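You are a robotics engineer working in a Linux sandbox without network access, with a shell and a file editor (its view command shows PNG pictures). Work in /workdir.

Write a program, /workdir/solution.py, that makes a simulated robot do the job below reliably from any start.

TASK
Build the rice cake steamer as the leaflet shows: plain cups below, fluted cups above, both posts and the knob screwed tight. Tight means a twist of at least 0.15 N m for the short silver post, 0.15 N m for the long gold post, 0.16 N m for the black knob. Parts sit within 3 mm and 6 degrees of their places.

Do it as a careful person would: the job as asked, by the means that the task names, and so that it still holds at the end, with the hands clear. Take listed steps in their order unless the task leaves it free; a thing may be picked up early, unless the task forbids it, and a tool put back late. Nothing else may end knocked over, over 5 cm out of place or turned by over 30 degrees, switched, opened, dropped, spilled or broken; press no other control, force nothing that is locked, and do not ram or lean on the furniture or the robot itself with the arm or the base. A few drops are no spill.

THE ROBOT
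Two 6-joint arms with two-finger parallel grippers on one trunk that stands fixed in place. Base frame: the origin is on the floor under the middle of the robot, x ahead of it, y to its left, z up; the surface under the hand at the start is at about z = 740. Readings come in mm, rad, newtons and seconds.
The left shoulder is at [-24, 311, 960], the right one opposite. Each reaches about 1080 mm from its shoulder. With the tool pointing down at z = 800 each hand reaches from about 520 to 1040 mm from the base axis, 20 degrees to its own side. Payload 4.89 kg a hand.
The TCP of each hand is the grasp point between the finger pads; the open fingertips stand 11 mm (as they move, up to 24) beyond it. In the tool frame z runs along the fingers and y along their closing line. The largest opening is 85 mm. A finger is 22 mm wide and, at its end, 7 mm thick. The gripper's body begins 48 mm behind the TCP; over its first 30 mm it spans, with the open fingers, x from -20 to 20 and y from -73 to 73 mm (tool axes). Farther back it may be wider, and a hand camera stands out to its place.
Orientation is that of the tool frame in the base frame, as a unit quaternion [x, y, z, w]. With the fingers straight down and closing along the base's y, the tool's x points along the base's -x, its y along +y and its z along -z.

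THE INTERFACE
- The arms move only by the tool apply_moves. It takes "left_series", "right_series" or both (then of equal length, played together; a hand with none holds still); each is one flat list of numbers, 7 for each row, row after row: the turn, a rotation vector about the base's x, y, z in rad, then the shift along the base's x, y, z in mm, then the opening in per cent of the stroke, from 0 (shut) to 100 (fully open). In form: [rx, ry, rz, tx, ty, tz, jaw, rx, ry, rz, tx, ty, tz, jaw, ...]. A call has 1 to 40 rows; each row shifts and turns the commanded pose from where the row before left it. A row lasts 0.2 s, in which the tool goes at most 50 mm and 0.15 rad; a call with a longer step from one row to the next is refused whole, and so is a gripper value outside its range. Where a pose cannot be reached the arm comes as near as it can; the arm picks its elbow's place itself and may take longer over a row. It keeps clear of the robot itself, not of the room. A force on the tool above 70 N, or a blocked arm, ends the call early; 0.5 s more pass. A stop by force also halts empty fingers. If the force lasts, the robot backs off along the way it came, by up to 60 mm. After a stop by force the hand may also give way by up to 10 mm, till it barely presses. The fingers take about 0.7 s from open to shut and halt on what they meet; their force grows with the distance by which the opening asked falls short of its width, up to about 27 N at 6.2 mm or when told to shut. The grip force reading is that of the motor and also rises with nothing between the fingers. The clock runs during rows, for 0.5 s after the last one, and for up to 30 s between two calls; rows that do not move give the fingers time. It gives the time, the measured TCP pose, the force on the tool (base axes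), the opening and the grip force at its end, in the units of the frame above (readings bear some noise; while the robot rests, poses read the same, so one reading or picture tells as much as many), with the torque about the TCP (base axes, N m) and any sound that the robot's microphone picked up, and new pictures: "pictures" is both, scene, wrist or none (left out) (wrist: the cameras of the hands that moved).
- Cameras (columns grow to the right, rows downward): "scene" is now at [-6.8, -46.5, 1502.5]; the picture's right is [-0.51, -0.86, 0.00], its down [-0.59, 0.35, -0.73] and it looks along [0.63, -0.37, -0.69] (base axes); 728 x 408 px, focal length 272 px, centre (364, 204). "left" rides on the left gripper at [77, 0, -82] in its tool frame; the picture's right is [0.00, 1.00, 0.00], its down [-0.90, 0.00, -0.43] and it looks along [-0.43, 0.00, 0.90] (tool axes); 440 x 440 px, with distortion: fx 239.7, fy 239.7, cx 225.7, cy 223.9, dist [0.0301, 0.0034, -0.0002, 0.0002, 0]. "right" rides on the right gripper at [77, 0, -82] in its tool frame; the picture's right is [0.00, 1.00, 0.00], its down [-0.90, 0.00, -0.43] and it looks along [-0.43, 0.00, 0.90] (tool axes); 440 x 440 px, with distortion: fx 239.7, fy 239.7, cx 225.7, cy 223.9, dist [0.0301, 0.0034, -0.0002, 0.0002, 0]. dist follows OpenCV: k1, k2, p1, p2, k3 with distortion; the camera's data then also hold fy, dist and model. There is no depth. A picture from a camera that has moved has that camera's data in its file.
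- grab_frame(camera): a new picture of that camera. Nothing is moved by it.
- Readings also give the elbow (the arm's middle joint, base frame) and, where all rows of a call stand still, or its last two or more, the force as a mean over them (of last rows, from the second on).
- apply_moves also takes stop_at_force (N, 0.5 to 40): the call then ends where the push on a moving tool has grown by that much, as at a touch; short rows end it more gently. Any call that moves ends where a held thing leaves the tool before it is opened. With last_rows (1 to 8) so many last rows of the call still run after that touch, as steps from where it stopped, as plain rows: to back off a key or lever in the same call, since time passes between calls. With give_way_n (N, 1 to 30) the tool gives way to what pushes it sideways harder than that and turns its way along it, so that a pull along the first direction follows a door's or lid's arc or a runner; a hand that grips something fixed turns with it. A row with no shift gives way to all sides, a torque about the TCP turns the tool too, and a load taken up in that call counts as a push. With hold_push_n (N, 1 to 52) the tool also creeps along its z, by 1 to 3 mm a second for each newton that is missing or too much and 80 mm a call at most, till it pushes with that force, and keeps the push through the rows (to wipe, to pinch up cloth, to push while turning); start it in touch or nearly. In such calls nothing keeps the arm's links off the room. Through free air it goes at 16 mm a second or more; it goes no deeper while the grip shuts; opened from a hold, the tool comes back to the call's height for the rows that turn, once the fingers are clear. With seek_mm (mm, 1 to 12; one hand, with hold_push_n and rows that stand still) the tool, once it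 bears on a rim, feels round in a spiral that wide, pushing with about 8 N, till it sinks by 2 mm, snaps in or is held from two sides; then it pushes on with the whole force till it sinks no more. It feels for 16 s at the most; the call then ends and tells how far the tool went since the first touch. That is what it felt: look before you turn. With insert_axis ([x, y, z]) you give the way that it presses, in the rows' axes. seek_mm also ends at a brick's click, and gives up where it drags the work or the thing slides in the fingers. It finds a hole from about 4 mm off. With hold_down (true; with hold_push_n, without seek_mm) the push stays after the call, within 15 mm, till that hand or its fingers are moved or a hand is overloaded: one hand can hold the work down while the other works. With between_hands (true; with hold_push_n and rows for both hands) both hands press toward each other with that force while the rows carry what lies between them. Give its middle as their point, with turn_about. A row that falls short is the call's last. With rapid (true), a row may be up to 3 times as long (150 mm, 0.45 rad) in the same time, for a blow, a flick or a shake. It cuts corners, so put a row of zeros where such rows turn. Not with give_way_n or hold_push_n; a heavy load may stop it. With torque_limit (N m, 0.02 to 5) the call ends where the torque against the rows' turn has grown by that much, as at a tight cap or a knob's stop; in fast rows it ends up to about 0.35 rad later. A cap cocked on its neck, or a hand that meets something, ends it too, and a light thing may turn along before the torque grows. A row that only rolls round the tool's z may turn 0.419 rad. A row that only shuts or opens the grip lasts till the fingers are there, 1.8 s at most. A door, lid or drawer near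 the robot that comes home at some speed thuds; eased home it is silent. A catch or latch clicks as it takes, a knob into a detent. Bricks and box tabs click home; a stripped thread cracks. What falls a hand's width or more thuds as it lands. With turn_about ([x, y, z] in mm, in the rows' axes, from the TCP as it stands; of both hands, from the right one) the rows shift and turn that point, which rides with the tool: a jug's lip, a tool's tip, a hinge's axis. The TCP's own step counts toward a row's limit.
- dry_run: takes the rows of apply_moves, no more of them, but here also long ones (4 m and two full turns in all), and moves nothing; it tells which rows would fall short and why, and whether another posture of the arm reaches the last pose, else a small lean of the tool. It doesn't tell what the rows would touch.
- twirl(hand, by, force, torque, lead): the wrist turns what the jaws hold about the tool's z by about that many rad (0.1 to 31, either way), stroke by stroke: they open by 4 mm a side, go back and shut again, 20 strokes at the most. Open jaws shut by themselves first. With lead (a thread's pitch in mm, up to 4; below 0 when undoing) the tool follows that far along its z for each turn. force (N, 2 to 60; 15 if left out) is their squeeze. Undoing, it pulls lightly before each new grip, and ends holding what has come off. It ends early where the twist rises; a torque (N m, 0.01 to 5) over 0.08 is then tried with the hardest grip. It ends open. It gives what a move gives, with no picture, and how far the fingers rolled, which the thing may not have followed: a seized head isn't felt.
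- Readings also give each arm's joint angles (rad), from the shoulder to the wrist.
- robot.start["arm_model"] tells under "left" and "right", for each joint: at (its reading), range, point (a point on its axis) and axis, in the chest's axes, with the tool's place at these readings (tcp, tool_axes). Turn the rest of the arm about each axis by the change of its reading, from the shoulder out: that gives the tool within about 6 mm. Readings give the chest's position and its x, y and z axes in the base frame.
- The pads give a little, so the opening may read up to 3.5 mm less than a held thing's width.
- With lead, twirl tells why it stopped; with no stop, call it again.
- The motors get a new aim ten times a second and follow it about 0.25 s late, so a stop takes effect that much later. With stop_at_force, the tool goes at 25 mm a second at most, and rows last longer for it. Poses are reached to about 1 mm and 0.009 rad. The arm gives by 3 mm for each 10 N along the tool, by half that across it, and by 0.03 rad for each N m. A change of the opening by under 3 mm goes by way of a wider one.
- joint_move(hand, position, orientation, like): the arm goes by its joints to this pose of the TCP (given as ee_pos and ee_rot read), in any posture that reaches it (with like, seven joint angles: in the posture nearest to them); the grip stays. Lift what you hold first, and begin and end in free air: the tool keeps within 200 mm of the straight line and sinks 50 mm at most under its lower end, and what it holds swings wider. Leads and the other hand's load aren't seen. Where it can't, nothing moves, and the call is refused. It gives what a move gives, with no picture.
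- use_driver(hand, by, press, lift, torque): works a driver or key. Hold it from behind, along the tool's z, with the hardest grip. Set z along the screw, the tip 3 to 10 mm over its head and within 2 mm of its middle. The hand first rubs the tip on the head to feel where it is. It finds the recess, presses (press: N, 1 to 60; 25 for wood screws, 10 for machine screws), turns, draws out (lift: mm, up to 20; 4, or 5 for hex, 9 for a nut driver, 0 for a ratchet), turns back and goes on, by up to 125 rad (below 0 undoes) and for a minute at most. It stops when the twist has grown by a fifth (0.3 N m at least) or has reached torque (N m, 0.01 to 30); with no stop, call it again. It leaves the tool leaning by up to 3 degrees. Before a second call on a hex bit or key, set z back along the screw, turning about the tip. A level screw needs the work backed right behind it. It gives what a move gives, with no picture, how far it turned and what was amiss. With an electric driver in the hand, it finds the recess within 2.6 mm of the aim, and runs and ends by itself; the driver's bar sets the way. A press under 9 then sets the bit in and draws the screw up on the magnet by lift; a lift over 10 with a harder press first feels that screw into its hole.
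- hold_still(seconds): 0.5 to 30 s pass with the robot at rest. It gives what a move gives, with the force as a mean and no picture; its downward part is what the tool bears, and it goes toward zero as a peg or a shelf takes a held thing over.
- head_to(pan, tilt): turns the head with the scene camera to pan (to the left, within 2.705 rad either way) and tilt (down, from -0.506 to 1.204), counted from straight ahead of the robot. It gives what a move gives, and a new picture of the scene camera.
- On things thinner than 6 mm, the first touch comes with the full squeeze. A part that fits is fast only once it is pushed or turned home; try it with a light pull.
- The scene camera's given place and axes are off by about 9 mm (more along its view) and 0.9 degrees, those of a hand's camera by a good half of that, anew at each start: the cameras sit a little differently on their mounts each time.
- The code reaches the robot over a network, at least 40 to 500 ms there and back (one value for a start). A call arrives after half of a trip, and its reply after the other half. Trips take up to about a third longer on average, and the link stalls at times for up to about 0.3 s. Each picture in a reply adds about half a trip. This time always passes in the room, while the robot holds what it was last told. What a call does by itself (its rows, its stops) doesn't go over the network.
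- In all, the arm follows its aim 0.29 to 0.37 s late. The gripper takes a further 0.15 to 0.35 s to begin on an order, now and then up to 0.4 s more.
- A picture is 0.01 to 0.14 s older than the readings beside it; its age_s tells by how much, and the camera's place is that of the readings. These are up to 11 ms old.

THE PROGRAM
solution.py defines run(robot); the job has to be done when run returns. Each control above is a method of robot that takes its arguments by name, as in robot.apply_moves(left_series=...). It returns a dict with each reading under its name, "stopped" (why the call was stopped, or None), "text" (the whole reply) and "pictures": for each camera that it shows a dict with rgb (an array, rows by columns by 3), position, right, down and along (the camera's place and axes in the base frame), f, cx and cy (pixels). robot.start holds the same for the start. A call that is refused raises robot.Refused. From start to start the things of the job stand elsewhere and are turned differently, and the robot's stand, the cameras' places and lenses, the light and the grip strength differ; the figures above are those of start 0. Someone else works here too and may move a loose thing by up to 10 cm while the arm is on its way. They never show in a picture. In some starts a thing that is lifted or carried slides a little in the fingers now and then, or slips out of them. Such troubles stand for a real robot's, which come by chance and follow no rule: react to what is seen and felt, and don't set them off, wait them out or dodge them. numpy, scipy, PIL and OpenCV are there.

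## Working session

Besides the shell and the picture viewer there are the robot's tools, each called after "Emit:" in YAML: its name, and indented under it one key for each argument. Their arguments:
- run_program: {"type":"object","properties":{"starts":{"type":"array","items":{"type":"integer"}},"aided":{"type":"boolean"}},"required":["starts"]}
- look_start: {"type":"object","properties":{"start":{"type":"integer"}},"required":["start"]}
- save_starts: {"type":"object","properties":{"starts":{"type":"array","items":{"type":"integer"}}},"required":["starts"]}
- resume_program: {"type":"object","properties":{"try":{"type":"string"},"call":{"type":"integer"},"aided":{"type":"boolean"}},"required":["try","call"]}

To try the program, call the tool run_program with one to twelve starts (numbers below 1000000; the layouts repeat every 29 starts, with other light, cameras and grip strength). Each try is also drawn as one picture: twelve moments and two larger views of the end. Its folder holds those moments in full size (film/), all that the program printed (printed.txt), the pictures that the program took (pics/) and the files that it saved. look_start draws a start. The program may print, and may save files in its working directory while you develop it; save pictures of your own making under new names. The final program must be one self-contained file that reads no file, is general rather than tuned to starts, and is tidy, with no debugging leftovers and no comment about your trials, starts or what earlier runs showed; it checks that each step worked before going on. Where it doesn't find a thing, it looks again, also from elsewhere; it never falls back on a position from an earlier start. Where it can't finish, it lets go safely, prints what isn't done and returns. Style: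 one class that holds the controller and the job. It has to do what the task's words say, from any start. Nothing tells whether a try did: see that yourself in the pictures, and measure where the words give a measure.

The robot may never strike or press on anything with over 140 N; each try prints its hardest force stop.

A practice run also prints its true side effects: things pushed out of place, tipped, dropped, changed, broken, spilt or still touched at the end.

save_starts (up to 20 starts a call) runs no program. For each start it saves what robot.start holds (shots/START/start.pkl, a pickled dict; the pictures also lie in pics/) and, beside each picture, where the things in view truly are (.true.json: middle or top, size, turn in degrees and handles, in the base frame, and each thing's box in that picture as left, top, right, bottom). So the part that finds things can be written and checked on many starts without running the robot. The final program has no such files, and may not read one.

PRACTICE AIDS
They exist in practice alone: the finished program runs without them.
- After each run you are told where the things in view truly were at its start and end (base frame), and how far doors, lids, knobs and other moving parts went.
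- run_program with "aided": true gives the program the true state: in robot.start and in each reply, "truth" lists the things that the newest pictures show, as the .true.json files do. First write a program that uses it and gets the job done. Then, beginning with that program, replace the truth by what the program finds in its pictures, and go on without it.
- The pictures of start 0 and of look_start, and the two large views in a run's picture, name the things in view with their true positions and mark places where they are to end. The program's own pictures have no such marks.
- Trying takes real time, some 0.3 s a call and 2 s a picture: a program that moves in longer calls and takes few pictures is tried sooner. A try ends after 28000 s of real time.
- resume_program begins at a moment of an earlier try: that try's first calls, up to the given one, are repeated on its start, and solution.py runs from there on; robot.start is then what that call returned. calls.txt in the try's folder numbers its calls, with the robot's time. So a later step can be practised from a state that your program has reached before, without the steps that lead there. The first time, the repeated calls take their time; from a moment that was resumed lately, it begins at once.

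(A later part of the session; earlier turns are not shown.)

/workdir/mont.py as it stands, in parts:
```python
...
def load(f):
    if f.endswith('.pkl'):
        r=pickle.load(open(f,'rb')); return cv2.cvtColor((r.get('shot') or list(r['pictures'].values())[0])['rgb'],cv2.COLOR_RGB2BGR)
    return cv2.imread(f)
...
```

```bash
cd /workdir && cat off.py mont.py show.py | head -90; ls runs/022_start8 | head -80 | tr '\n' ' '; grep -n 'chart' runs/022_start8/log.txt | cut -c1-700
```

```text
import pickle,glob,copy,sys,numpy as np,cv2
import main as m
from main import *
np.set_printoptions(precision=2,suppress=True,linewidth=190)
TN = {'steamer water pan':'pan','red spacer':'spacer','five-hole plate':'plate','short silver post':'silver post','long gold post':'gold post','black knob':'knob','plain silver cup':'plain cup','fluted gold cup':'fluted cup','cone drip cover':'cover'}
def load(f):
    d=pickle.load(open(f,'rb'))
    r=Record(start=d['state'],grab_frame=lambda camera:{'pictures':{'right':d['shot']}})
    b=SteamerBuilder(r); vars(b).update(d['me'])
    if b.bench: b.bench.inside=b.bench.inside.astype(np.float32)
    if hasattr(b.disc,'radius'): b.disc.wide=True
    v=b.picture(); v.shot=d['shot']; v.truth=d['truth']; return b,v
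def files(p): return sorted(glob.glob(p))
import sys,cv2,numpy as np,pickle,glob
def load(f):
    if f.endswith('.pkl'):
        r=pickle.load(open(f,'rb')); return cv2.cvtColor((r.get('shot') or list(r['pictures'].values())[0])['rgb'],cv2.COLOR_RGB2BGR)
    return cv2.imread(f)
out,cols,scale,flip=sys.argv[1],int(sys.argv[2]),float(sys.argv[3]),int(sys.argv[4])
ims=[]
for f in sys.argv[5:]:
    im=load(f)
    if flip: im=im[::-1,::-1]
    im=cv2.resize(im,None,fx=scale,fy=scale,interpolation=cv2.INTER_CUBIC if scale>1 else cv2.INTER_AREA)
    cv2.putText(im,f.split('/')[-1][:28],(3,14),0,0.5,(0,255,255),1)
    ims.append(im)
H=max(i.shape[0] for i in ims);W=max(i.shape[1] for i in ims)
ims=[cv2.copyMakeBorder(i,0,H-i.shape[0],0,W-i.shape[1],0) for i in ims]
while len(ims)%cols: ims.append(ims[0]*0)
cv2.imwrite(out,np.vstack([np.hstack(ims[i:i+cols]) for i in range(0,len(ims),cols)]))
import sys,re,numpy as np
for d in sys.argv[1:]:
    print('==',d); out=[]
    for l in open(d+'/log.txt'):
        l=l.strip(); w=l.split()
        if l.startswith('#'):
            last=l[:22]
            if 'stopped' in l and 'force on the tool changed' not in l and 'torque grew' not in l or 'sound' in l or 'heard' in l: out.append(l[:40]+l[l.index('q7'):][:130]) if 'seek_mm' not in l else None
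            if 'seek_mm' in l: out.append(w[0]+' seek '+(re.findall(r'touch: (\[.*?\])',l) or [l[-120:]])[0])
            continue
        if w[1]=='fit':
            if w[2]=='check_hold':
                t=float(w[w.index('tilt')+1]); tt=float(w[-1]) if 'true' in w else 0
                if float(w[3])<0.5 or float(w[5])>3.5 or t>3 or tt>3: out.append(l)
            elif w[2]=='find_stack':
                e=np.array(re.search(r'\[(.*)\]',l)[1].split(),float) if '[' in l else np.zeros(1)
                if float(w[3])<0.65 or float(w[5])>2 or np.abs(e).max()>1.5: out.append(l)
            elif w[2]=='measure':
                if float(w[3])<0.55: out.append(l)
            continue
        if w[1]=='measure':
            m=re.match(r'.*err \[(.*)\]',l)
            if m and np.abs(np.array(m[1].split(),float)).max()<1.3 or l.count('[')==2 and 'err' not in l and 'NONE' not in l: continue
        if w[1]=='holes' and (len(w)<4 or abs(float(w[3]))<1.3) and abs(float(w[2]))<1.5: continue
        if w[1]=='lower' and 'cup' in l and abs(float(w[-1]))<1.3: continue
        if w[1]=='chart': out.append(f'{w[0]} chart {l.count("(")}'); continue
        out.append(l[:200])
    print(' | '.join(out)); print('  end',last)
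calls.txt film film.png log.txt pics printed.txt solution.py v0003_look_at.pkl v0005_look_at.pkl v0007_look_at.pkl v0009_look_at.pkl v0011_look_at.pkl v0013_look_at.pkl v0015_look_at.pkl v0017_look_at.pkl v0019_look_at.pkl v0021_look_at.pkl v0023_look_at.pkl v0025_pick.pkl v0028_pick.pkl v0033_withdraw.pkl v0036_look_at.pkl v0037_where.pkl v0039_look_at.pkl v0041_look_at.pkl v0043_look_at.pkl v0045_look_at.pkl v0047_look_at.pkl v0049_look_at.pkl v0051_look_at.pkl v0057_look_at.pkl v0058_where.pkl v0060_pick.pkl v0063_pick.pkl v0068_withdraw.pkl v0071_look_at.pkl v0072_where.pkl v0074_pick.pkl v0077_pick.pkl v0081_find_stack.pkl v0087_pick.pkl v0090_pick.pkl v0095_withdraw.pkl v0098_look_at.pkl v0099_where.pkl v0101_pick.pkl v0104_pick.pkl v0109_withdraw.pkl v0112_look_at.pkl v0113_where.pkl v0115_look_at.pkl v0117_look_at.pkl v0119_look_at.pkl v0121_look_at.pkl v0123_look_at.pkl v0125_look_at.pkl v0127_pick.pkl v0130_pick.pkl v0134_find_stack.pkl v0140_pick.pkl v0143_pick.pkl v0148_withdraw.pkl v0151_look_at.pkl v0152_where.pkl v0154_pick.pkl v0157_pick.pkl v0161_find_stack.pkl v0167_pick.pkl v0170_pick.pkl v0175_withdraw.pkl v0178_look_at.pkl v0179_where.pkl v0181_look_at.pkl v0183_look_at.pkl v0185_look_at.pkl v0187_look_at.pkl v0189_look_at.pkl v0191_look_at.pkl v0193_look_at.pkl v0199_look_at.pkl 14:23 chart [('cover', 634, -614, 0.96), ('plate', 934, -344, 0.95), ('plate', 884, -154, 0.95), ('pan', 772, -472, 0.91), ('silver post', 678, -252, 0.98), ('plain cup', 368, -578, 0.97), ('plain cup', 736, -276, 0.97), ('plain cup', 420, -524, 0.96), ('spacer', 678, -370, 0.95), ('fluted cup', 466, -462, 0.94), ('fluted cup', 434, -618, 0.94), ('fluted cup', 524, -520, 0.93), ('plain cup', 572, -370, 0.92), ('fluted cup', 608, -442, 0.92), ('knob', 598, -298, 0.92), ('fluted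 cup', 348, -668, 0.9), ('plain cup', 452, -742, 0.88), ('gold post', 652, -320, 0.8), ('plain cup', 270, -888, 0.7)]
36:49 chart [('plate', 884, -154, 0.96), ('plate', 934, -346, 0.94), ('cover', 634, -614, 0.94), ('silver post', 678, -252, 0.98), ('plain cup', 736, -276, 0.98), ('plain cup', 420, -524, 0.96), ('fluted cup', 466, -462, 0.94), ('fluted cup', 608, -444, 0.94), ('fluted cup', 436, -618, 0.94), ('spacer', 678, -370, 0.93), ('knob', 598, -298, 0.93), ('fluted cup', 526, -520, 0.93), ('fluted cup', 348, -670, 0.91), ('plain cup', 572, -370, 0.91), ('plain cup', 452, -742, 0.89), ('cover', 772, -468, 0.57), ('gold post', 652, -320, 0.8), ('plain cup', 270, -890, 0.71)]
112:125 chart [('cover', 634, -614, 0.96), ('plate', 884, -154, 0.96), ('plate', 934, -346, 0.94), ('silver post', 808, -322, 0.98), ('plain cup', 736, -276, 0.97), ('plain cup', 420, -524, 0.96), ('spacer', 678, -370, 0.95), ('knob', 512, -474, 0.93), ('fluted cup', 466, -462, 0.93), ('cover', 772, -468, 0.63), ('fluted cup', 608, -442, 0.93), ('plain cup', 552, -394, 0.91), ('fluted cup', 524, -518, 0.88), ('fluted cup', 388, -622, 0.86), ('plain cup', 452, -742, 0.85), ('fluted cup', 438, -618, 0.84), ('gold post', 652, -320, 0.8), ('plain cup', 270, -888, 0.71)]
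182:191 chart [('plate', 884, -154, 0.96), ('cover', 634, -614, 0.96), ('plate', 934, -346, 0.94), ('plain cup', 736, -278, 0.98), ('silver post', 808, -322, 0.98), ('plain cup', 420, -526, 0.95), ('fluted cup', 466, -462, 0.94), ('spacer', 678, -370, 0.93), ('fluted cup', 526, -520, 0.93), ('fluted cup', 608, -444, 0.92), ('plain cup', 552, -394, 0.92), ('plain cup', 452, -742, 0.89), ('knob', 748, -194, 0.87), ('cover', 770, -470, 0.57), ('fluted cup', 388, -622, 0.85), ('fluted cup', 438, -618, 0.84), ('gold post', 670, -310, 0.76), ('plain cup', 270, -888, 0.68)]
212:226 chart [('cover', 634, -614, 0.96), ('plate', 884, -154, 0.96), ('plate', 934, -346, 0.93), ('silver post', 808, -322, 0.98), ('plain cup', 736, -276, 0.96), ('plain cup', 418, -526, 0.96), ('spacer', 678, -370, 0.95), ('fluted cup', 466, -462, 0.95), ('fluted cup', 524, -520, 0.93), ('fluted cup', 608, -444, 0.92), ('plain cup', 552, -394, 0.92), ('cover', 770, -470, 0.59), ('plain cup', 452, -742, 0.87), ('knob', 748, -194, 0.86), ('fluted cup', 438, -620, 0.85), ('gold post', 670, -310, 0.8), ('plain cup', 270, -890, 0.7)]
241:261 chart [('plate', 884, -154, 0.96), ('cover', 634, -614, 0.95), ('plate', 934, -346, 0.95), ('silver post', 808, -322, 0.98), ('plain cup', 736, -278, 0.97), ('plain cup', 418, -524, 0.95), ('fluted cup', 466, -462, 0.95), ('fluted cup', 526, -520, 0.92), ('fluted cup', 608, -444, 0.92), ('plain cup', 552, -394, 0.92), ('knob', 748, -194, 0.9), ('cover', 772, -468, 0.56), ('plain cup', 452, -742, 0.85), ('fluted cup', 438, -618, 0.85), ('spacer', 688, -400, 0.8), ('gold post', 670, -310, 0.76), ('plain cup', 270, -888, 0.71)]
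255:279 chart [('plate', 884, -154, 0.95), ('cover', 634, -614, 0.95), ('plate', 934, -346, 0.93), ('silver post', 808, -324, 0.98), ('plain cup', 418, -526, 0.96), ('plain cup', 738, -278, 0.96), ('fluted cup', 466, -462, 0.94), ('cover', 772, -472, 0.64), ('fluted cup', 608, -442, 0.93), ('fluted cup', 526, -520, 0.92), ('knob', 748, -194, 0.91), ('plain cup', 552, -392, 0.88), ('fluted cup', 436, -620, 0.84), ('plain cup', 452, -742, 0.83), ('spacer', 686, -404, 0.82), ('gold post', 668, -310, 0.79), ('plain cup', 272, -886, 0.71)]
```

View /workdir/start0/pics/000_scene.png

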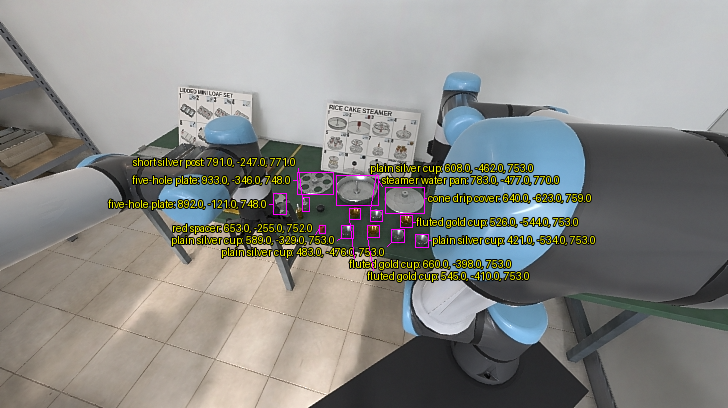

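```bash
cd /workdir && python mont.py pics/m1.png 3 1.4 1 runs/022_start12/v0037_where.pkl runs/022_start12/v0051_look_at.pkl runs/022_start8/v0214_where.pkl runs/022_start8/v0179_where.pkl runs/022_start8/v0130_pick.pkl runs/022_start8/v0134_find_stack.pkl; python - <<'E'
import pickle,glob
for f in sorted(glob.glob('runs/022_start8/v01[0-9][0-9]*.pkl')):
    d=pickle.load(open(f,'rb'))
    k=[(t['centre'],round(t['tilt'])) for t in d['truth'] if 'knob' in t['name']]
    if k: print(f[-22:],k)
E
```

```text
(no output)
```

View /workdir/pics/m1.png

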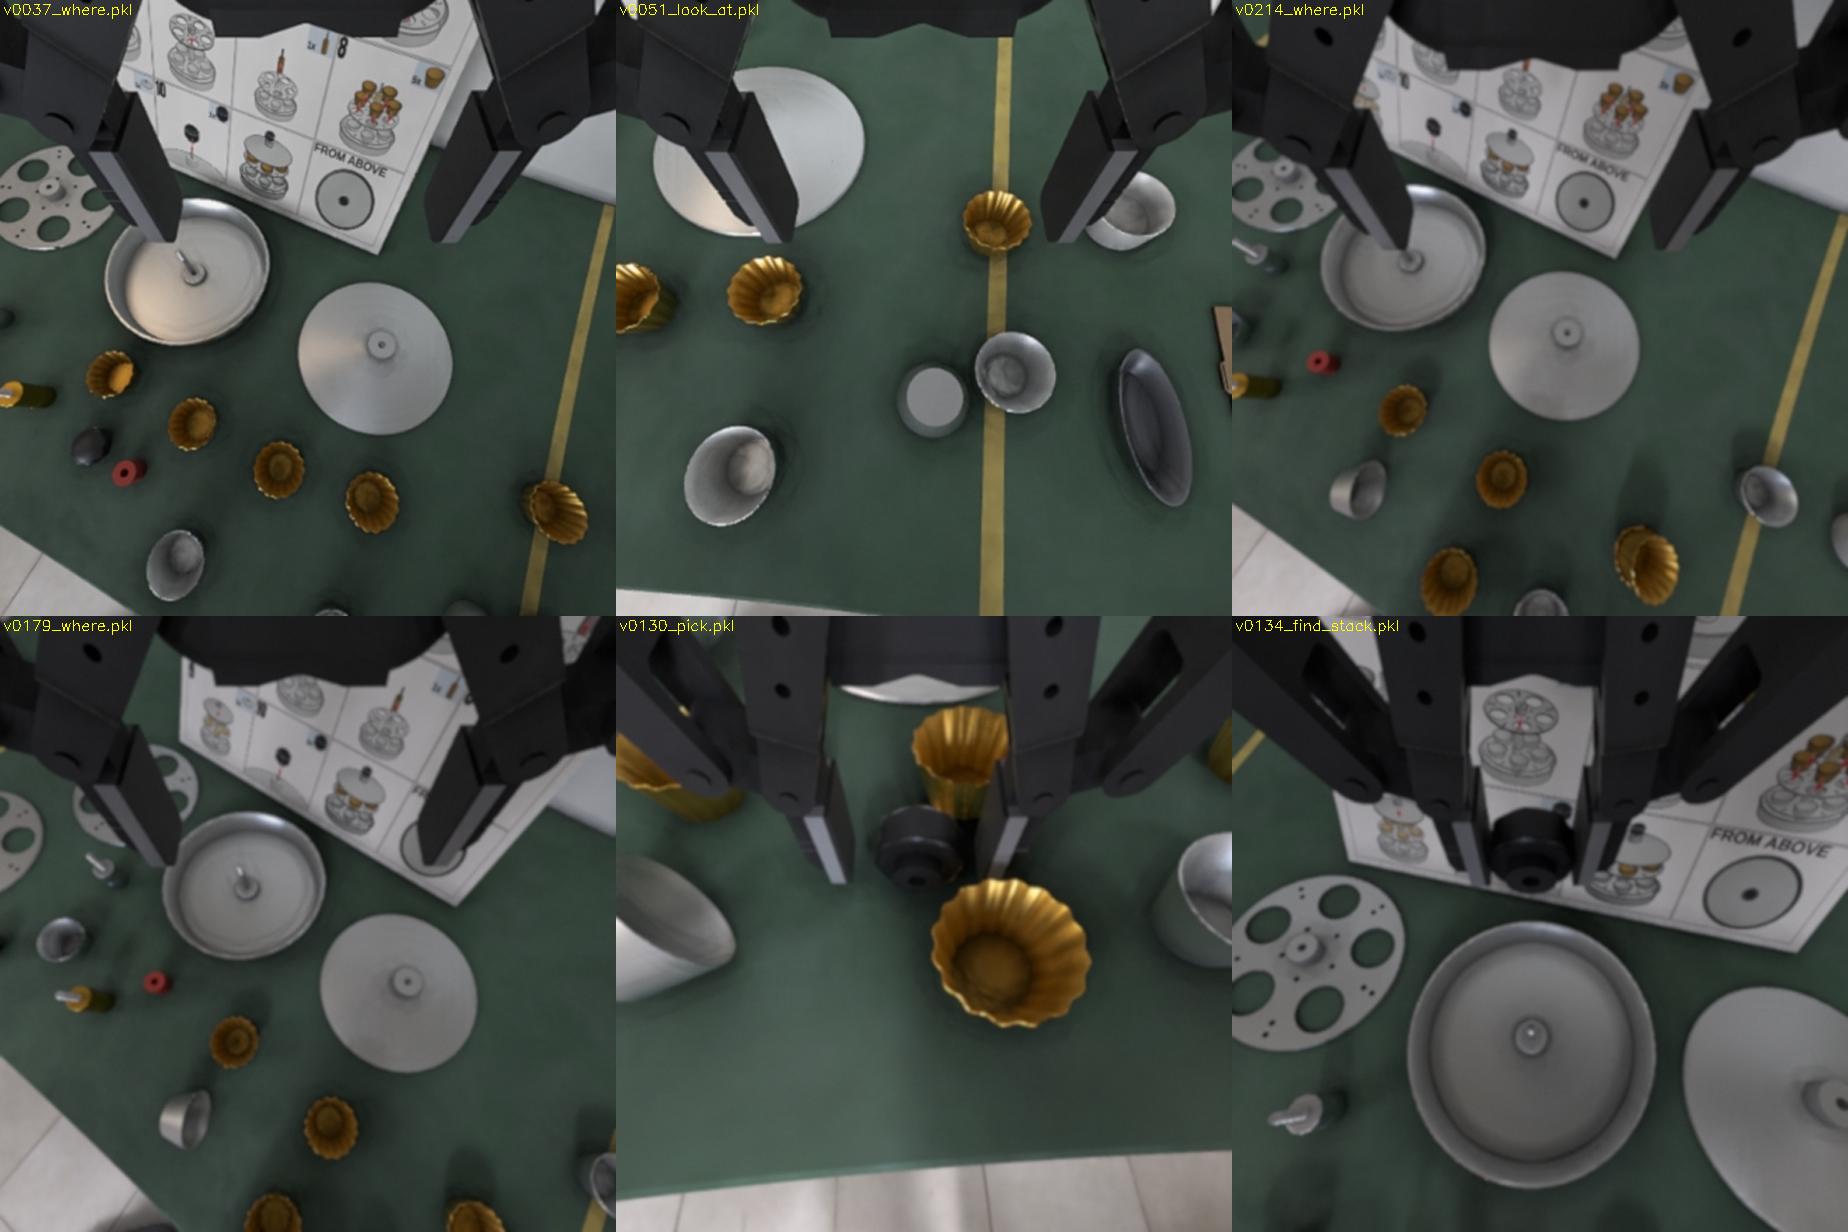

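```bash
cd /workdir && grep -l 'slipped' runs/*/printed.txt; for d in $(grep -l 'slipped' runs/01[6-9]*/printed.txt runs/02*/printed.txt | xargs -n1 dirname); do echo == $d; cat $d/printed.txt | head -5; grep -n -B7 -A3 'WITHDRAW' $d/log.txt | grep -B6 -A4 -E 'w=[0-9]\.' | cut -c1-260 | head -16; done
```

```text
runs/016_start4/printed.txt
runs/016_start9/printed.txt
runs/021_start5/printed.txt
runs/021_start9/printed.txt
== runs/016_start4
Setback: the plate slipped out of the fingers.
Setback: no plate could be picked up.
Traceback (most recent call last):
  File "solution.py", line 891, in run
    try: d.build()
== runs/016_start9
Setback: the cup does not go into its hole.
Setback: the plate slipped out of the fingers.
== runs/021_start5
Setback: the fluted cup slipped out of the fingers.
The steamer is built.
394-  #318 t=612.0 move<pick rows=4  p=[682.5, -359.8, 794.5] F=[-0.6, -0.2, 0.1] Tz=0.03 w=59.4 g=0.0 q7=0.431 
395-  #319 t=613.9 shift<pick rows=6 {'stop_at_force': 5} p=[683.5, -361.0, 777.7] F=[-0.6, 0.0, 0.4] Tz=0.01 w=59.4 g=0.0 q7=0.428 
396-320 fit measure 0.79 d 0.31 grow -0.05
397-320 measure fluted cup [ 682.5 -361.1] err [-0.2 -0.2]
398-  #321 t=616.1 grip<pick rows=1  p=[683.5, -361.0, 778.0] F=[0.1, 0.0, 0.5] Tz=0.03 w=44.8 g=30.5 q7=0.428 
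399-  #322 t=617.4 shift<pick rows=3  p=[682.5, -362.0, 790.1] F=[0.8, 0.4, -0.7] Tz=0.0 w=44.8 g=30.7 q7=0.428 
400-  #323 t=620.8 move<travel rows=14  p=[817.3, -498.1, 996.8] F=[-0.4, 0.2, 0.6] Tz=-0.01 w=0.0 g=24.9 q7=0.264 ['heard: thud', 'stopped in row 14 (right hand): the held thing left the tool; the commanded pose is now the measured one']
401:323 WITHDRAW
402-  #325 t=622.0 shift<withdraw rows=2  p=[816.9, -498.3, 996.2] F=[0.2, -0.5, 0.0] Tz=0.01 w=0.0 g=25.2 q7=0.264 
403-  #326 t=624.1 move<travel rows=7  p=[869.7, -503.8, 1009.0] F=[-0.2, -0.2, 0.9] Tz=-0.03 w=85.2 g=0.1 q7=-0.159 
404-  #328 t=626.8 move<travel rows=7  p=[826.4, -506.4, 994.6] F=[0.8, -1.2, -0.5] Tz=0.02 w=85.2 g=0.0 q7=0.258 
--
517-  #409 t=790.5 roll<roll rows=1 {'hold_push_n': 9.5, 'hold_down': True} p=[787.5, -482.9, 926.1] F=[1.6, -1.7, 9.3] Tz=0.14 w=32.1 g=30.9 q7=-0.208 
== runs/021_start9
Setback: the plate slipped out of the fingers.
Setback: the cover does not go down on the rod.
Setback: the cover does not go down on the rod.
Setback: the cover does not go down on the rod.
The steamer is built.
54-  #54 t=118.6 move<pick rows=4  p=[817.9, -179.7, 785.3] F=[0.6, 0.2, -0.1] Tz=0.03 w=39.3 g=0.1 q7=0.731 
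55-  #55 t=120.5 shift<pick rows=6 {'stop_at_force': 5} p=[820.5, -180.0, 767.4] F=[-0.2, 0.4, -0.3] Tz=0.05 w=39.3 g=0.0 q7=0.731 
56-56 fit measure 0.97 d 0.28 grow 0.04
57-56 measure plate [ 819.5 -180.1] err [-0.3 -0. ]
58-  #57 t=122.0 grip<pick rows=1  p=[820.5, -179.9, 767.4] F=[-1.2, -1.0, 2.9] Tz=0.02 w=22.2 g=43.4 q7=0.731 
59-  #58 t=123.2 shift<pick rows=3  p=[818.8, -180.1, 780.5] F=[-0.1, 0.4, -0.5] Tz=-0.03 w=22.2 g=43.6 q7=0.731 
60-  #59 t=126.4 move<travel rows=16  p=[762.2, -434.5, 900.1] F=[0.1, -0.3, -0.3] Tz=0.02 w=0.0 g=32.6 q7=0.394 ['stopped in row 13 (right hand): the held thing left the tool; the commanded pose is now the measured one']
61:59 WITHDRAW
62-  #61 t=127.5 shift<withdraw rows=2  p=[762.5, -433.1, 900.1] F=[0.4, -0.9, 0.1] Tz=-0.01 w=0.0 g=32.6 q7=0.394 
63-  #62 t=130.0 move<travel rows=9  p=[815.0, -434.4, 1011.2] F=[0.5, -0.4, -0.2] Tz=0.01 w=84.8 g=0.0 q7=-0.168 
64-  #64 t=132.9 move<travel rows=8  p=[888.1, -367.3, 858.2] F=[0.1, 0.3, 0.0] Tz=0.0 w=84.8 g=0.1 q7=0.485 
--
455-363 lower cover 28.51
```

```bash
cd /workdir && python show.py runs/021_start9 runs/021_start5 | cut -c1-3000; sed -n 440,520p runs/021_start9/log.txt | cut -c1-230; grep -B3 -A2 'left the tool' runs/016_start4/log.txt runs/016_start9/log.txt | cut -c1-260; python - <<'E'
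import pickle,glob
for f in sorted(glob.glob('runs/021_start5/v03[12][0-9]*.pkl')):
    d=pickle.load(open(f,'rb'))
    k=[(t['centre'],round(t['tilt'])) for t in d['truth'] if 'fluted' in t['name']]
    if k: print(f[-22:],k)
E
```

```text
== runs/021_start9
23 calib True 740.07 [-5.5  1.6  2.1] [-9.   7.1 -9.3] | 23 chart 19 | 30 ASIDE spacer -0.25 | 34 at [ 788. -304.] | 45 lower spacer 37.90 | #47 seek [-2.6, 0.5, -37.7] | 51 fit find_stack 1.00 d 2.51 grow 0.43 err [0.  0.1] | #59 t=126.4 move<travel rows=16  p=[762.q7=0.394 ['stopped in row 13 (right hand): the held thing left the tool; the commanded pose is now the measured one'] | 59 WITHDRAW | 72 fit check_hold 0.98 d 0.68 grow 0.00 plate tilt 4.34 true 4.07 | 74 lower plate 29.50 | #76 seek [-0.7, 1.7, -28.6] | 89 lower silver post 0.00 | 122 TIGHT silver post 25.68 z -2.37 [0, 0, 5, 11, 15, 18, 13, 15, 12, 9, 5, 26] | 133 holes -10.62 0.04 | 178 lower plain cup 1.60 | 208 chart 11 | 220 lower plate 0.10 | 235 lower gold post 8.50 | 270 TIGHT gold post 25.59 z -0.57 [6, 7, 10, 10, 9, 17, 18, 17, 16, 18, 21, 21, 24] | 281 fit find_stack 1.00 d 3.25 grow 0.39 err [-1.   0.1] | 281 holes -7.33 0.08 | 298 fit check_hold 0.62 d 3.64 grow 0.00 fluted cup tilt 1.50 true 0.16 | 311 lower fluted cup 3.00 | 328 lower fluted cup 1.40 | 357 fit find_stack 0.55 d 0.53 grow 0.00 err [-1.4  0.1] | 359 fit find_stack 0.55 d 2.14 grow 0.00 err [-11.    5.6] | 361 fit find_stack 1.00 d 1.79 grow 0.00 err [-9.6  7.4] | 363 lower cover 28.51 | #365 seek [2.6, 1.8, -0.2] | #367 seek [-4.6, -1.3, 0.2] | #369 seek [-2.2, -2.4, 0.1] | 369 WITHDRAW | 371 ASIDE cover 0.00 | 375 at [ 556. -624.] | 384 fit find_stack 0.65 d 2.94 grow 0.00 err [-12.    5.7] | 386 lower cover 28.60 | #388 seek [2.1, 2.5, 0.1] | #390 seek [-1.2, -5.8, 0.3]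 | #392 seek [0.2, 0.9, -0.4] | 392 WITHDRAW | 394 ASIDE cover -0.00 | 398 at [ 556. -628.] | 407 fit find_stack 0.60 d 4.32 grow 0.00 err [-8.8  8.7] | 410 lower cover 28.00 | #412 seek [2.7, -0.3, 0.3] | #414 seek [5.0, 2.2, 0.2] | #416 seek [-1.0, -1.7, -0.4] | 416 WITHDRAW | 418 ASIDE cover 0.01 | 422 at [ 816. -292.] | 431 fit find_stack 0.67 d 5.21 grow 0.00 err [-9.6  7.8] | 434 lower cover 28.00 | #436 seek [2.1, -1.9, -0.1] | #438 seek [3.5, -2.8, -27.9] | 449 fit find_stack 0.97 d 9.08 grow 0.34 err [-0.8 -0.2] | 452 lower knob -0.40 | 498 TIGHT knob 38.57 z -2.37 [3, 3, 1, 8, 10, 6, 13, 11, 17, 13, 15, 16, 19, 15, 11, 7, 26] | 500 WITHDRAW | 505 fit find_stack 1.00 d 2.12 grow 0.32 err [-0.9 -0.4]
  end #504 t=1086.7 move<tra
== runs/021_start5
23 calib True 739.64 [ 2.5 -0.3 -9.4] [-0.3 -4.6 -7.4] | 23 chart 19 | 35 lower spacer 37.70 | 37 lower spacer -0.30 | 53 lower plate 14.10 | #55 seek [0.3, 0.2, -13.9] | 69 lower silver post 0.00 | 109 TIGHT silver post 25.88 z -3.44 [3, 5, 10, 11, 10, 19, 20, 20, 17, 15, 19, 16, 14, 9, 13, 15, 20, 21, 28] | 120 fit find_stack 1.00 d 2.94 grow 0.21 err [0.2 0.3] | 120 holes -4.78 -0.02 | 196 lower plate 28.70 | 198 lower plate 0.60 | 202 holes -8.12 0.16 | 221 lower gold post 0.00 | 251 TIGHT gold post 25.46 z -1.14 [2, 6, 3, 16, 13, 15, 20, 19, 26] | 262 holes -3.31 0.31 | 265 lower fluted cup 1.30 | 294 lower fluted cup 3.00 | 297 fit check_hold 0.83 d 3.80 grow 0.00 fluted cup tilt 0.80 true 0.12 | 311 lower fluted cup 2.60 | 313 lower fluted cup -1.40 | #323 t=620.8 move<travel rows=14  p=[817q7=0.264 ['heard: thud', 'stopped in row 14 (right hand): the held thing left the tool; the commanded pose is now the measured one | 323 WITHDRAW | 356 lower cover -0.10 | 369 lower knob 4.90 | 412 TIGHT knob 38.15 z -0.54 [5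, 9, 5, 8, 8, 11, 10, 13, 14, 14, 16, 17, 29] | 414 WITHDRAW | 419 fit find_stack 1.00 d 2.35 grow 0.21 err [0.2 1.4]
  end #418 t=800.7 move<trav
353 fit measure 0.97 d 0.40 grow 0.03
353 measure cover [ 607.2 -646.6] err [0.6 0.3]
  #354 t=665.6 grip<pick rows=1  p=[605.9, -646.3, 788.8] F=[-0.1, -1.0, 0.3] Tz=0.01 w=25.3 g=43.7 q7=-0.031 
  #355 t=666.9 shift<pick rows=3  p=[605.0, -645.8, 801.2] F=[0.0, 0.0, -0.8] Tz=0.0 w=25.3 g=43.9 q7=-0.031 
  #356 t=670.3 move<travel rows=14  p=[741.4, -501.1, 1021.6] F=[0.3, -0.1, -1.4] Tz=0.02 w=25.3 g=43.9 q7=0.286 
357 fit check_hold 0.85 d 0.86 grow 0.00 cover tilt 1.59 true 0.39
357 fit find_stack 0.55 d 0.53 grow 0.00 err [-1.4  0.1]
  #358 t=672.3 move<travel rows=3  p=[733.7, -496.4, 1020.7] F=[0.3, 0.3, -0.7] Tz=0.0 w=25.3 g=43.5 q7=0.3 
359 fit check_hold 0.90 d 0.30 grow 0.00 cover tilt 0.50 true 0.30
359 fit find_stack 0.55 d 2.14 grow 0.00 err [-11.    5.6]
  #360 t=674.5 move<travel rows=4  p=[730.9, -493.8, 1113.2] F=[-0.3, 1.1, -1.4] Tz=-0.03 w=25.3 g=43.9 q7=0.304 
361 fit check_hold 0.92 d 0.37 grow 0.00 cover tilt 0.44 true 0.22
361 fit find_stack 1.00 d 1.79 grow 0.00 err [-9.6  7.4]
  #362 t=677.7 move<hold_over rows=10  p=[732.6, -493.9, 941.4] F=[0.9, 0.1, -1.5] Tz=0.01 w=25.3 g=44.5 q7=0.281 
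  #363 t=679.3 shift<lower rows=21 {'stop_at_force': 3} p=[731.1, -494.0, 937.3] F=[0.1, -0.3, -1.1] Tz=0.0 w=25.3 g=44.4 q7=0.279 ["stopped in row 5 (right hand): the force on the tool changed by as much as was asked; the command
363 lower cover 28.51
  #364 t=680.9 put_on_rod<persist rows=5 {'hold_push_n': 6} p=[730.7, -494.2, 935.0] F=[-0.8, 0.7, 3.6] Tz=-0.02 w=24.0 g=43.8 q7=0.279 
  #365 t=697.8 put_on_rod<persist rows=3 {'hold_push_n': 7, 'seek_mm': 3} p=[733.3, -492.3, 934.9] F=[0.3, 2.9, 5.5] Tz=0.03 w=24.0 g=43.6 q7=0.297 ['the right tool went since the first touch: [2.6, 1.8, -0.2]']
  #366 t=699.4 put_on_rod<persist rows=5 {'hold_push_n': 6} p=[733.1, -493.1, 935.0] F=[1.3, 1.4, 4.5] Tz=0.02 w=24.0 g=43.2 q7=0.276 
  #367 t=716.3 put_on_rod<persist rows=3 {'hold_push_n': 7, 'seek_mm': 5} p=[728.5, -494.3, 935.4] F=[3.6, -3.1, 5.2] Tz=0.03 w=24.0 g=44.0 q7=0.293 ['the right tool went since the first touch: [-4.6, -1.3, 0.2]']
  #368 t=717.9 put_on_rod<persist rows=5 {'hold_push_n': 6} p=[728.5, -494.2, 935.5] F=[0.5, -1.0, 6.1] Tz=0.04 w=24.0 g=43.7 q7=0.293 
  #369 t=734.8 put_on_rod<persist rows=3 {'hold_push_n': 7, 'seek_mm': 4} p=[726.2, -496.7, 935.5] F=[2.7, -1.2, 8.3] Tz=-0.04 w=24.0 g=44.2 q7=0.272 ['the right tool went since the first touch: [-2.2, -2.4, 0.1]']
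369 WITHDRAW
  #371 t=737.0 shift<withdraw rows=7  p=[723.7, -495.2, 972.5] F=[0.7, 0.0, -1.0] Tz=-0.02 w=24.0 g=44.2 q7=0.272 
371 ASIDE cover 0.00
  #372 t=741.1 move<travel rows=17  p=[555.2, -623.6, 801.1] F=[-0.3, -0.4, -0.3] Tz=0.01 w=24.0 g=43.6 q7=-0.244 
  #373 t=742.3 shift<set_aside rows=19 {'stop_at_force': 2.5} p=[555.0, -623.8, 800.0] F=[0.6, 0.2, -0.8] Tz=-0.05 w=24.0 g=43.3 q7=-0.244 ["stopped in row 3 (right hand): the force on the tool changed by as much as was asked; the
  #374 t=744.4 grip<let_go rows=1  p=[555.0, -623.9, 800.1] F=[0.7, 0.0, 0.3] Tz=0.0 w=33.1 g=0.1 q7=-0.253 
  #375 t=746.0 shift<let_go rows=5  p=[554.2, -624.1, 847.0] F=[-0.9, 0.6, -0.1] Tz=-0.03 w=33.1 g=0.1 q7=-0.255 
375 at [ 556. -624.]
  #376 t=748.0 move<travel rows=6  p=[555.5, -623.7, 858.4] F=[0.0, 0.3, -0.1] Tz=-0.01 w=85.0 g=0.1 q7=-0.051 
377 fit measure 0.99 d 0.35 grow 0.08
377 measure cover [ 560. -624.] err [-0.3  0.1]
  #378 t=750.5 move<pick rows=3  p=[559.5, -624.2, 807.9] F=[0.7, 0.7, 0.7] Tz=0.02 w=40.5 g=0.1 q7=-0.042 
  #379 t=752.3 shift<pick rows=6 {'stop_at_force': 5} p=[559.5, -624.3, 788.9] F=[0.6, 0.0, 0.2] Tz=0.01 w=40.5 g=0.0 q7=-0.042 
380 fit measure 0.98 d 0.16 grow 0.04
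380 measure cover [ 559.7 -623.9] err [-0.2  0.1]
  #381 t=754.0 grip<pick rows=1  p=[559.5, -624.3, 789.0] F=[-0.2, -0.8, 0.1] Tz=-0.01 w=25.2 g=43.1 q7=-0.044 
  #382 t=755.3 shift<pick rows=3  p=[560.1, -622.9, 799.0] F=[-0.6, 0.3, -0.4] Tz=-0.02 w=25.2 g=44.1 q7=-0.04 
  #383 t=758.9 move<travel rows=15  p=[731.2, -493.6, 1019.8] F=[0.0, 0.1, -0.7] Tz=0.02 w=25.2 g=44.1 q7=0.298 
384 fit check_hold 0.87 d 1.06 grow 0.00 cover tilt 0.96 true 0.10
384 fit find_stack 0.65 d 2.94 grow 0.00 err [-12.    5.7]
  #385 t=761.5 move<hold_over rows=7  p=[731.1, -497.4, 941.2] F=[0.8, -0.5, -1.3] Tz=0.0 w=25.2 g=44.0 q7=0.278 
  #386 t=763.0 shift<lower rows=21 {'stop_at_force': 3} p=[731.5, -496.3, 937.6] F=[0.0, 0.3, -0.2] Tz=-0.01 w=24.0 g=43.8 q7=0.278 ["stopped in row 5 (right hand): the force on the tool changed by as much as was asked; the comman
386 lower cover 28.60
  #387 t=764.7 put_on_rod<persist rows=5 {'hold_push_n': 6} p=[731.6, -496.5, 935.1] F=[-1.3, 0.0, 5.8] Tz=-0.02 w=24.0 g=43.4 q7=0.278 
  #388 t=781.5 put_on_rod<persist rows=3 {'hold_push_n': 7, 'seek_mm': 3} p=[733.8, -493.8, 935.2] F=[-1.2, 0.1, 6.5] Tz=0.01 w=24.0 g=43.9 q7=0.293 ['the right tool went since the first touch: [2.1, 2.5, 0.1]']
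  #389 t=783.2 put_on_rod<persist rows=5 {'hold_push_n': 6} p=[733.9, -494.1, 935.2] F=[-0.3, 0.4, 3.9] Tz=0.0 w=24.0 g=44.0 q7=0.279 
  #390 t=800.0 put_on_rod<persist rows=3 {'hold_push_n': 7, 'seek_mm': 5} p=[732.8, -500.1, 935.3] F=[2.4, 1.8, 5.2] Tz=0.04 w=24.0 g=43.9 q7=0.269 ['the right tool went since the first touch: [-1.2, -5.8, 0.3]']
  #391 t=801.7 put_on_rod<persist rows=5 {'hold_push_n': 6} p=[732.5, -500.2, 935.3] F=[0.6, 1.1, 6.0] Tz=0.0 w=24.0 g=43.5 q7=0.269 
  #392 t=818.5 put_on_rod<persist rows=3 {'hold_push_n': 7, 'seek_mm': 4} p=[732.9, -499.4, 934.9] F=[0.4, 0.4, 6.7] Tz=0.01 w=24.0 g=44.1 q7=0.304 ['the right tool went since the first touch: [0.2, 0.9, -0.4]']
392 WITHDRAW
  #394 t=820.7 shift<withdraw rows=7  p=[730.9, -499.0, 971.7] F=[0.6, 0.6, -1.5] Tz=-0.01 w=24.0 g=43.3 q7=0.293 
394 ASIDE cover -0.00
  #395 t=824.9 move<travel rows=17  p=[553.4, -627.9, 800.3] F=[0.0, 0.4, 1.1] Tz=0.0 w=24.0 g=43.3 q7=-0.253 
  #396 t=826.6 shift<set_aside rows=19 {'stop_at_force': 2.5} p=[555.9, -628.0, 796.7] F=[0.1, 0.0, -0.1] Tz=0.0 w=24.0 g=44.1 q7=-0.25 ["stopped in row 6 (right hand): the force on the tool changed by as much as was asked; the co
  #397 t=828.4 grip<let_go rows=1  p=[555.0, -628.1, 797.2] F=[-0.3, 0.7, -0.3] Tz=-0.05 w=32.9 g=0.1 q7=-0.257 
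  #398 t=830.1 shift<let_go rows=5  p=[555.0, -627.5, 845.7] F=[-0.8, 0.3, 0.6] Tz=-0.01 w=32.9 g=0.0 q7=-0.255 
398 at [ 556. -628.]
  #399 t=832.0 move<travel rows=6  p=[557.1, -628.9, 857.0] F=[0.6, 0.1, -0.3] Tz=0.0 w=85.3 g=0.1 q7=-0.056 
400 fit measure 0.99 d 1.11 grow 0.07
400 measure cover [ 558. -628.] err [0.2 0.2]
  #401 t=834.5 move<pick rows=3  p=[558.0, -628.5, 807.8] F=[-0.2, 0.5, -0.8] Tz=0.03 w=40.8 g=0.1 q7=-0.058 
  #402 t=836.3 shift<pick rows=6 {'stop_at_force': 5} p=[557.5, -628.1, 789.1] F=[-0.9, 0.6, -0.4] Tz=0.04 w=40.8 g=0.0 q7=-0.058 
403 fit measure 0.97 d 0.26 grow 0.02
403 measure cover [ 557.2 -628.8] err [0.5 0.2]
  #404 t=837.8 grip<pick rows=1  p=[557.5, -628.1, 789.2] F=[-0.3, -0.2, 1.5] Tz=0.03 w=25.4 g=43.8 q7=-0.059 
  #405 t=839.0 shift<pick rows=3  p=[555.5, -629.1, 801.6] F=[0.8, -0.1, -1.2] Tz=0.0 w=25.4 g=43.7 q7=-0.063 
  #406 t=842.7 move<travel rows=15  p=[732.7, -497.4, 1019.0] F=[0.2, -0.3, -1.5] Tz=0.01 w=25.4 g=43.2 q7=0.284 
407 fit check_hold 0.86 d 0.76 grow 0.00 cover tilt 1.66 true 0.53
407 fit find_stack 0.60 d 4.32 grow 0.00 err [-8.8  8.7]
  #408 t=845.2 move<hold_over rows=7  p=[736.0, -497.6, 940.1] F=[-0.1, 0.2, -0.8] Tz=-0.01 w=25.4 g=44.4 q7=0.279 
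  #409 t=846.3 shift<hold_over rows=2  p=[735.9, -496.0, 939.9] F=[0.2, 0.3, 0.2] Tz=0.03 w=25.4 g=43.5 q7=0.281 
  #410 t=847.6 shift<lower rows=20 {'stop_at_force': 3} p=[736.6, -495.4, 937.2] F=[0.8, -0.3, -1.0] Tz=0.04 w=25.4 g=43.8 q7=0.283 ["stopped in row 4 (right hand): the force on the tool changed by as much as was asked; the comman
410 lower cover 28.00
  #411 t=849.3 put_on_rod<persist rows=5 {'hold_push_n': 6} p=[736.9, -495.2, 935.2] F=[-1.3, 0.2, 4.8] Tz=-0.03 w=24.2 g=44.2 q7=0.283 
  #412 t=866.1 put_on_rod<persist rows=3 {'hold_push_n': 7, 'seek_mm': 3} p=[739.5, -495.5, 935.4] F=[-2.5, 2.8, 5.7] Tz=0.03 w=24.2 g=43.6 q7=0.284 ['the right tool went since the first touch: [2.7, -0.3, 0.3]']
  #413 t=867.8 put_on_rod<persist rows=5 {'hold_push_n': 6} p=[739.4, -495.7, 935.4] F=[0.6, 0.8, 5.1] Tz=0.03 w=24.2 g=43.4 q7=0.284 
  #414 t=884.7 put_on_rod<persist rows=3 {'hold_push_n': 7, 'seek_mm': 5} p=[744.4, -493.6, 935.6] F=[-1.4, 3.2, 6.7] Tz=-0.01 w=24.2 g=44.0 q7=0.321 ['the right tool went since the first touch: [5.0, 2.2, 0.2]']
  #415 t=886.3 put_on_rod<persist rows=5 {'hold_push_n': 6} p=[744.5, -493.9, 935.7] F=[-1.5, 2.3, 5.6] Tz=-0.02 w=24.2 g=44.0 q7=0.319 
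  #416 t=903.2 put_on_rod<persist rows=3 {'hold_push_n': 7, 'seek_mm': 4} p=[743.5, -495.8, 935.3] F=[-2.0, 0.2, 5.6] Tz=-0.02 w=24.2 g=43.7 q7=0.321 ['the right tool went since the first touch: [-1.0, -1.7, -0.4]']
runs/016_start4/log.txt-49   inhand pick plate err [ 6.5  0.1 -0.4] tilt 0 pitch -25.86
runs/016_start4/log.txt-  #50 t=114.2 shift<pick rows=4  p=[1046.7, -316.6, 782.5] F=[0.4, -0.4, -0.3] Tz=0.0 w=22.0 g=38.3 q7=2.745 
runs/016_start4/log.txt-50 aside plate [ 676. -820.] 45.70
runs/016_start4/log.txt:  #51 t=119.7 move<travel rows=28  p=[707.6, -768.1, 861.3] F=[0.8, 0.2, 0.1] Tz=0.02 w=0.1 g=29.4 q7=2.698 ['stopped in row 22 (right hand): the held thing left the tool; the commanded pose is now the measured one']
runs/016_start4/log.txt-51 SETBACK the plate slipped out of the fingers
runs/016_start4/log.txt-  #52 t=121.1 shift<persist rows=2  p=[708.6, -766.9, 860.6] F=[-0.1, -0.1, 0.0] Tz=0.02 w=0.1 g=29.7 q7=2.698 
--
runs/016_start9/log.txt-  #258 t=431.6 grip<pick rows=1  p=[890.8, -374.2, 767.7] F=[0.3, 0.5, 0.3] Tz=0.04 w=23.1 g=43.8 q7=0.483 
runs/016_start9/log.txt-259   inhand pick plate err [ 0.2 -0.3  0. ] tilt 0 pitch 0.22
runs/016_start9/log.txt-  #260 t=432.9 shift<pick rows=3  p=[890.1, -372.9, 780.0] F=[0.0, -0.1, -1.2] Tz=-0.02 w=23.1 g=43.9 q7=0.485 
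runs/016_start9/log.txt:  #261 t=435.1 move<travel rows=12  p=[848.8, -414.2, 912.5] F=[0.9, -0.4, -1.6] Tz=0.0 w=0.0 g=35.7 q7=0.436 ['stopped in row 9 (right hand): the held thing left the tool; the commanded pose is now the measured one']
runs/016_start9/log.txt-261 SETBACK the plate slipped out of the fingers
runs/016_start9/log.txt-  #262 t=436.2 shift<persist rows=2  p=[848.9, -411.7, 916.6] F=[0.3, 0.0, -0.1] Tz=0.02 w=0.0 g=35.3 q7=0.438 
_start5/v0317_pick.pkl [([773.0, -532.0, 824.0], 0), ([831.0, -452.0, 823.0], 1), ([683.0, -361.0, 753.0], 0), ([737.0, -483.0, 824.0], 0), ([772.0, -433.0, 825.0], 0)]
_start5/v0320_pick.pkl [([773.0, -532.0, 824.0], 0), ([831.0, -452.0, 823.0], 1), ([683.0, -361.0, 753.0], 0), ([772.0, -433.0, 825.0], 0)]
rt5/v0324_withdraw.pkl [([773.0, -532.0, 824.0], 0), ([831.0, -452.0, 823.0], 1), ([758.0, -364.0, 753.0], 0), ([737.0, -483.0, 824.0], 0), ([772.0, -433.0, 825.0], 0)]
art5/v0327_look_at.pkl [([773.0, -532.0, 824.0], 0), ([831.0, -452.0, 823.0], 1), ([758.0, -364.0, 753.0], 0), ([737.0, -483.0, 824.0], 0), ([772.0, -433.0, 825.0], 0)]
5/v0329_find_stack.pkl [([773.0, -532.0, 824.0], 0), ([831.0, -452.0, 823.0], 1), ([758.0, -364.0, 753.0], 0), ([737.0, -483.0, 824.0], 0), ([772.0, -433.0, 825.0], 0)]
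```

```bash
cd /workdir && cp main.py main_v2.py && cat main.py dev.py > solution.py
```

```text
(no output)
```

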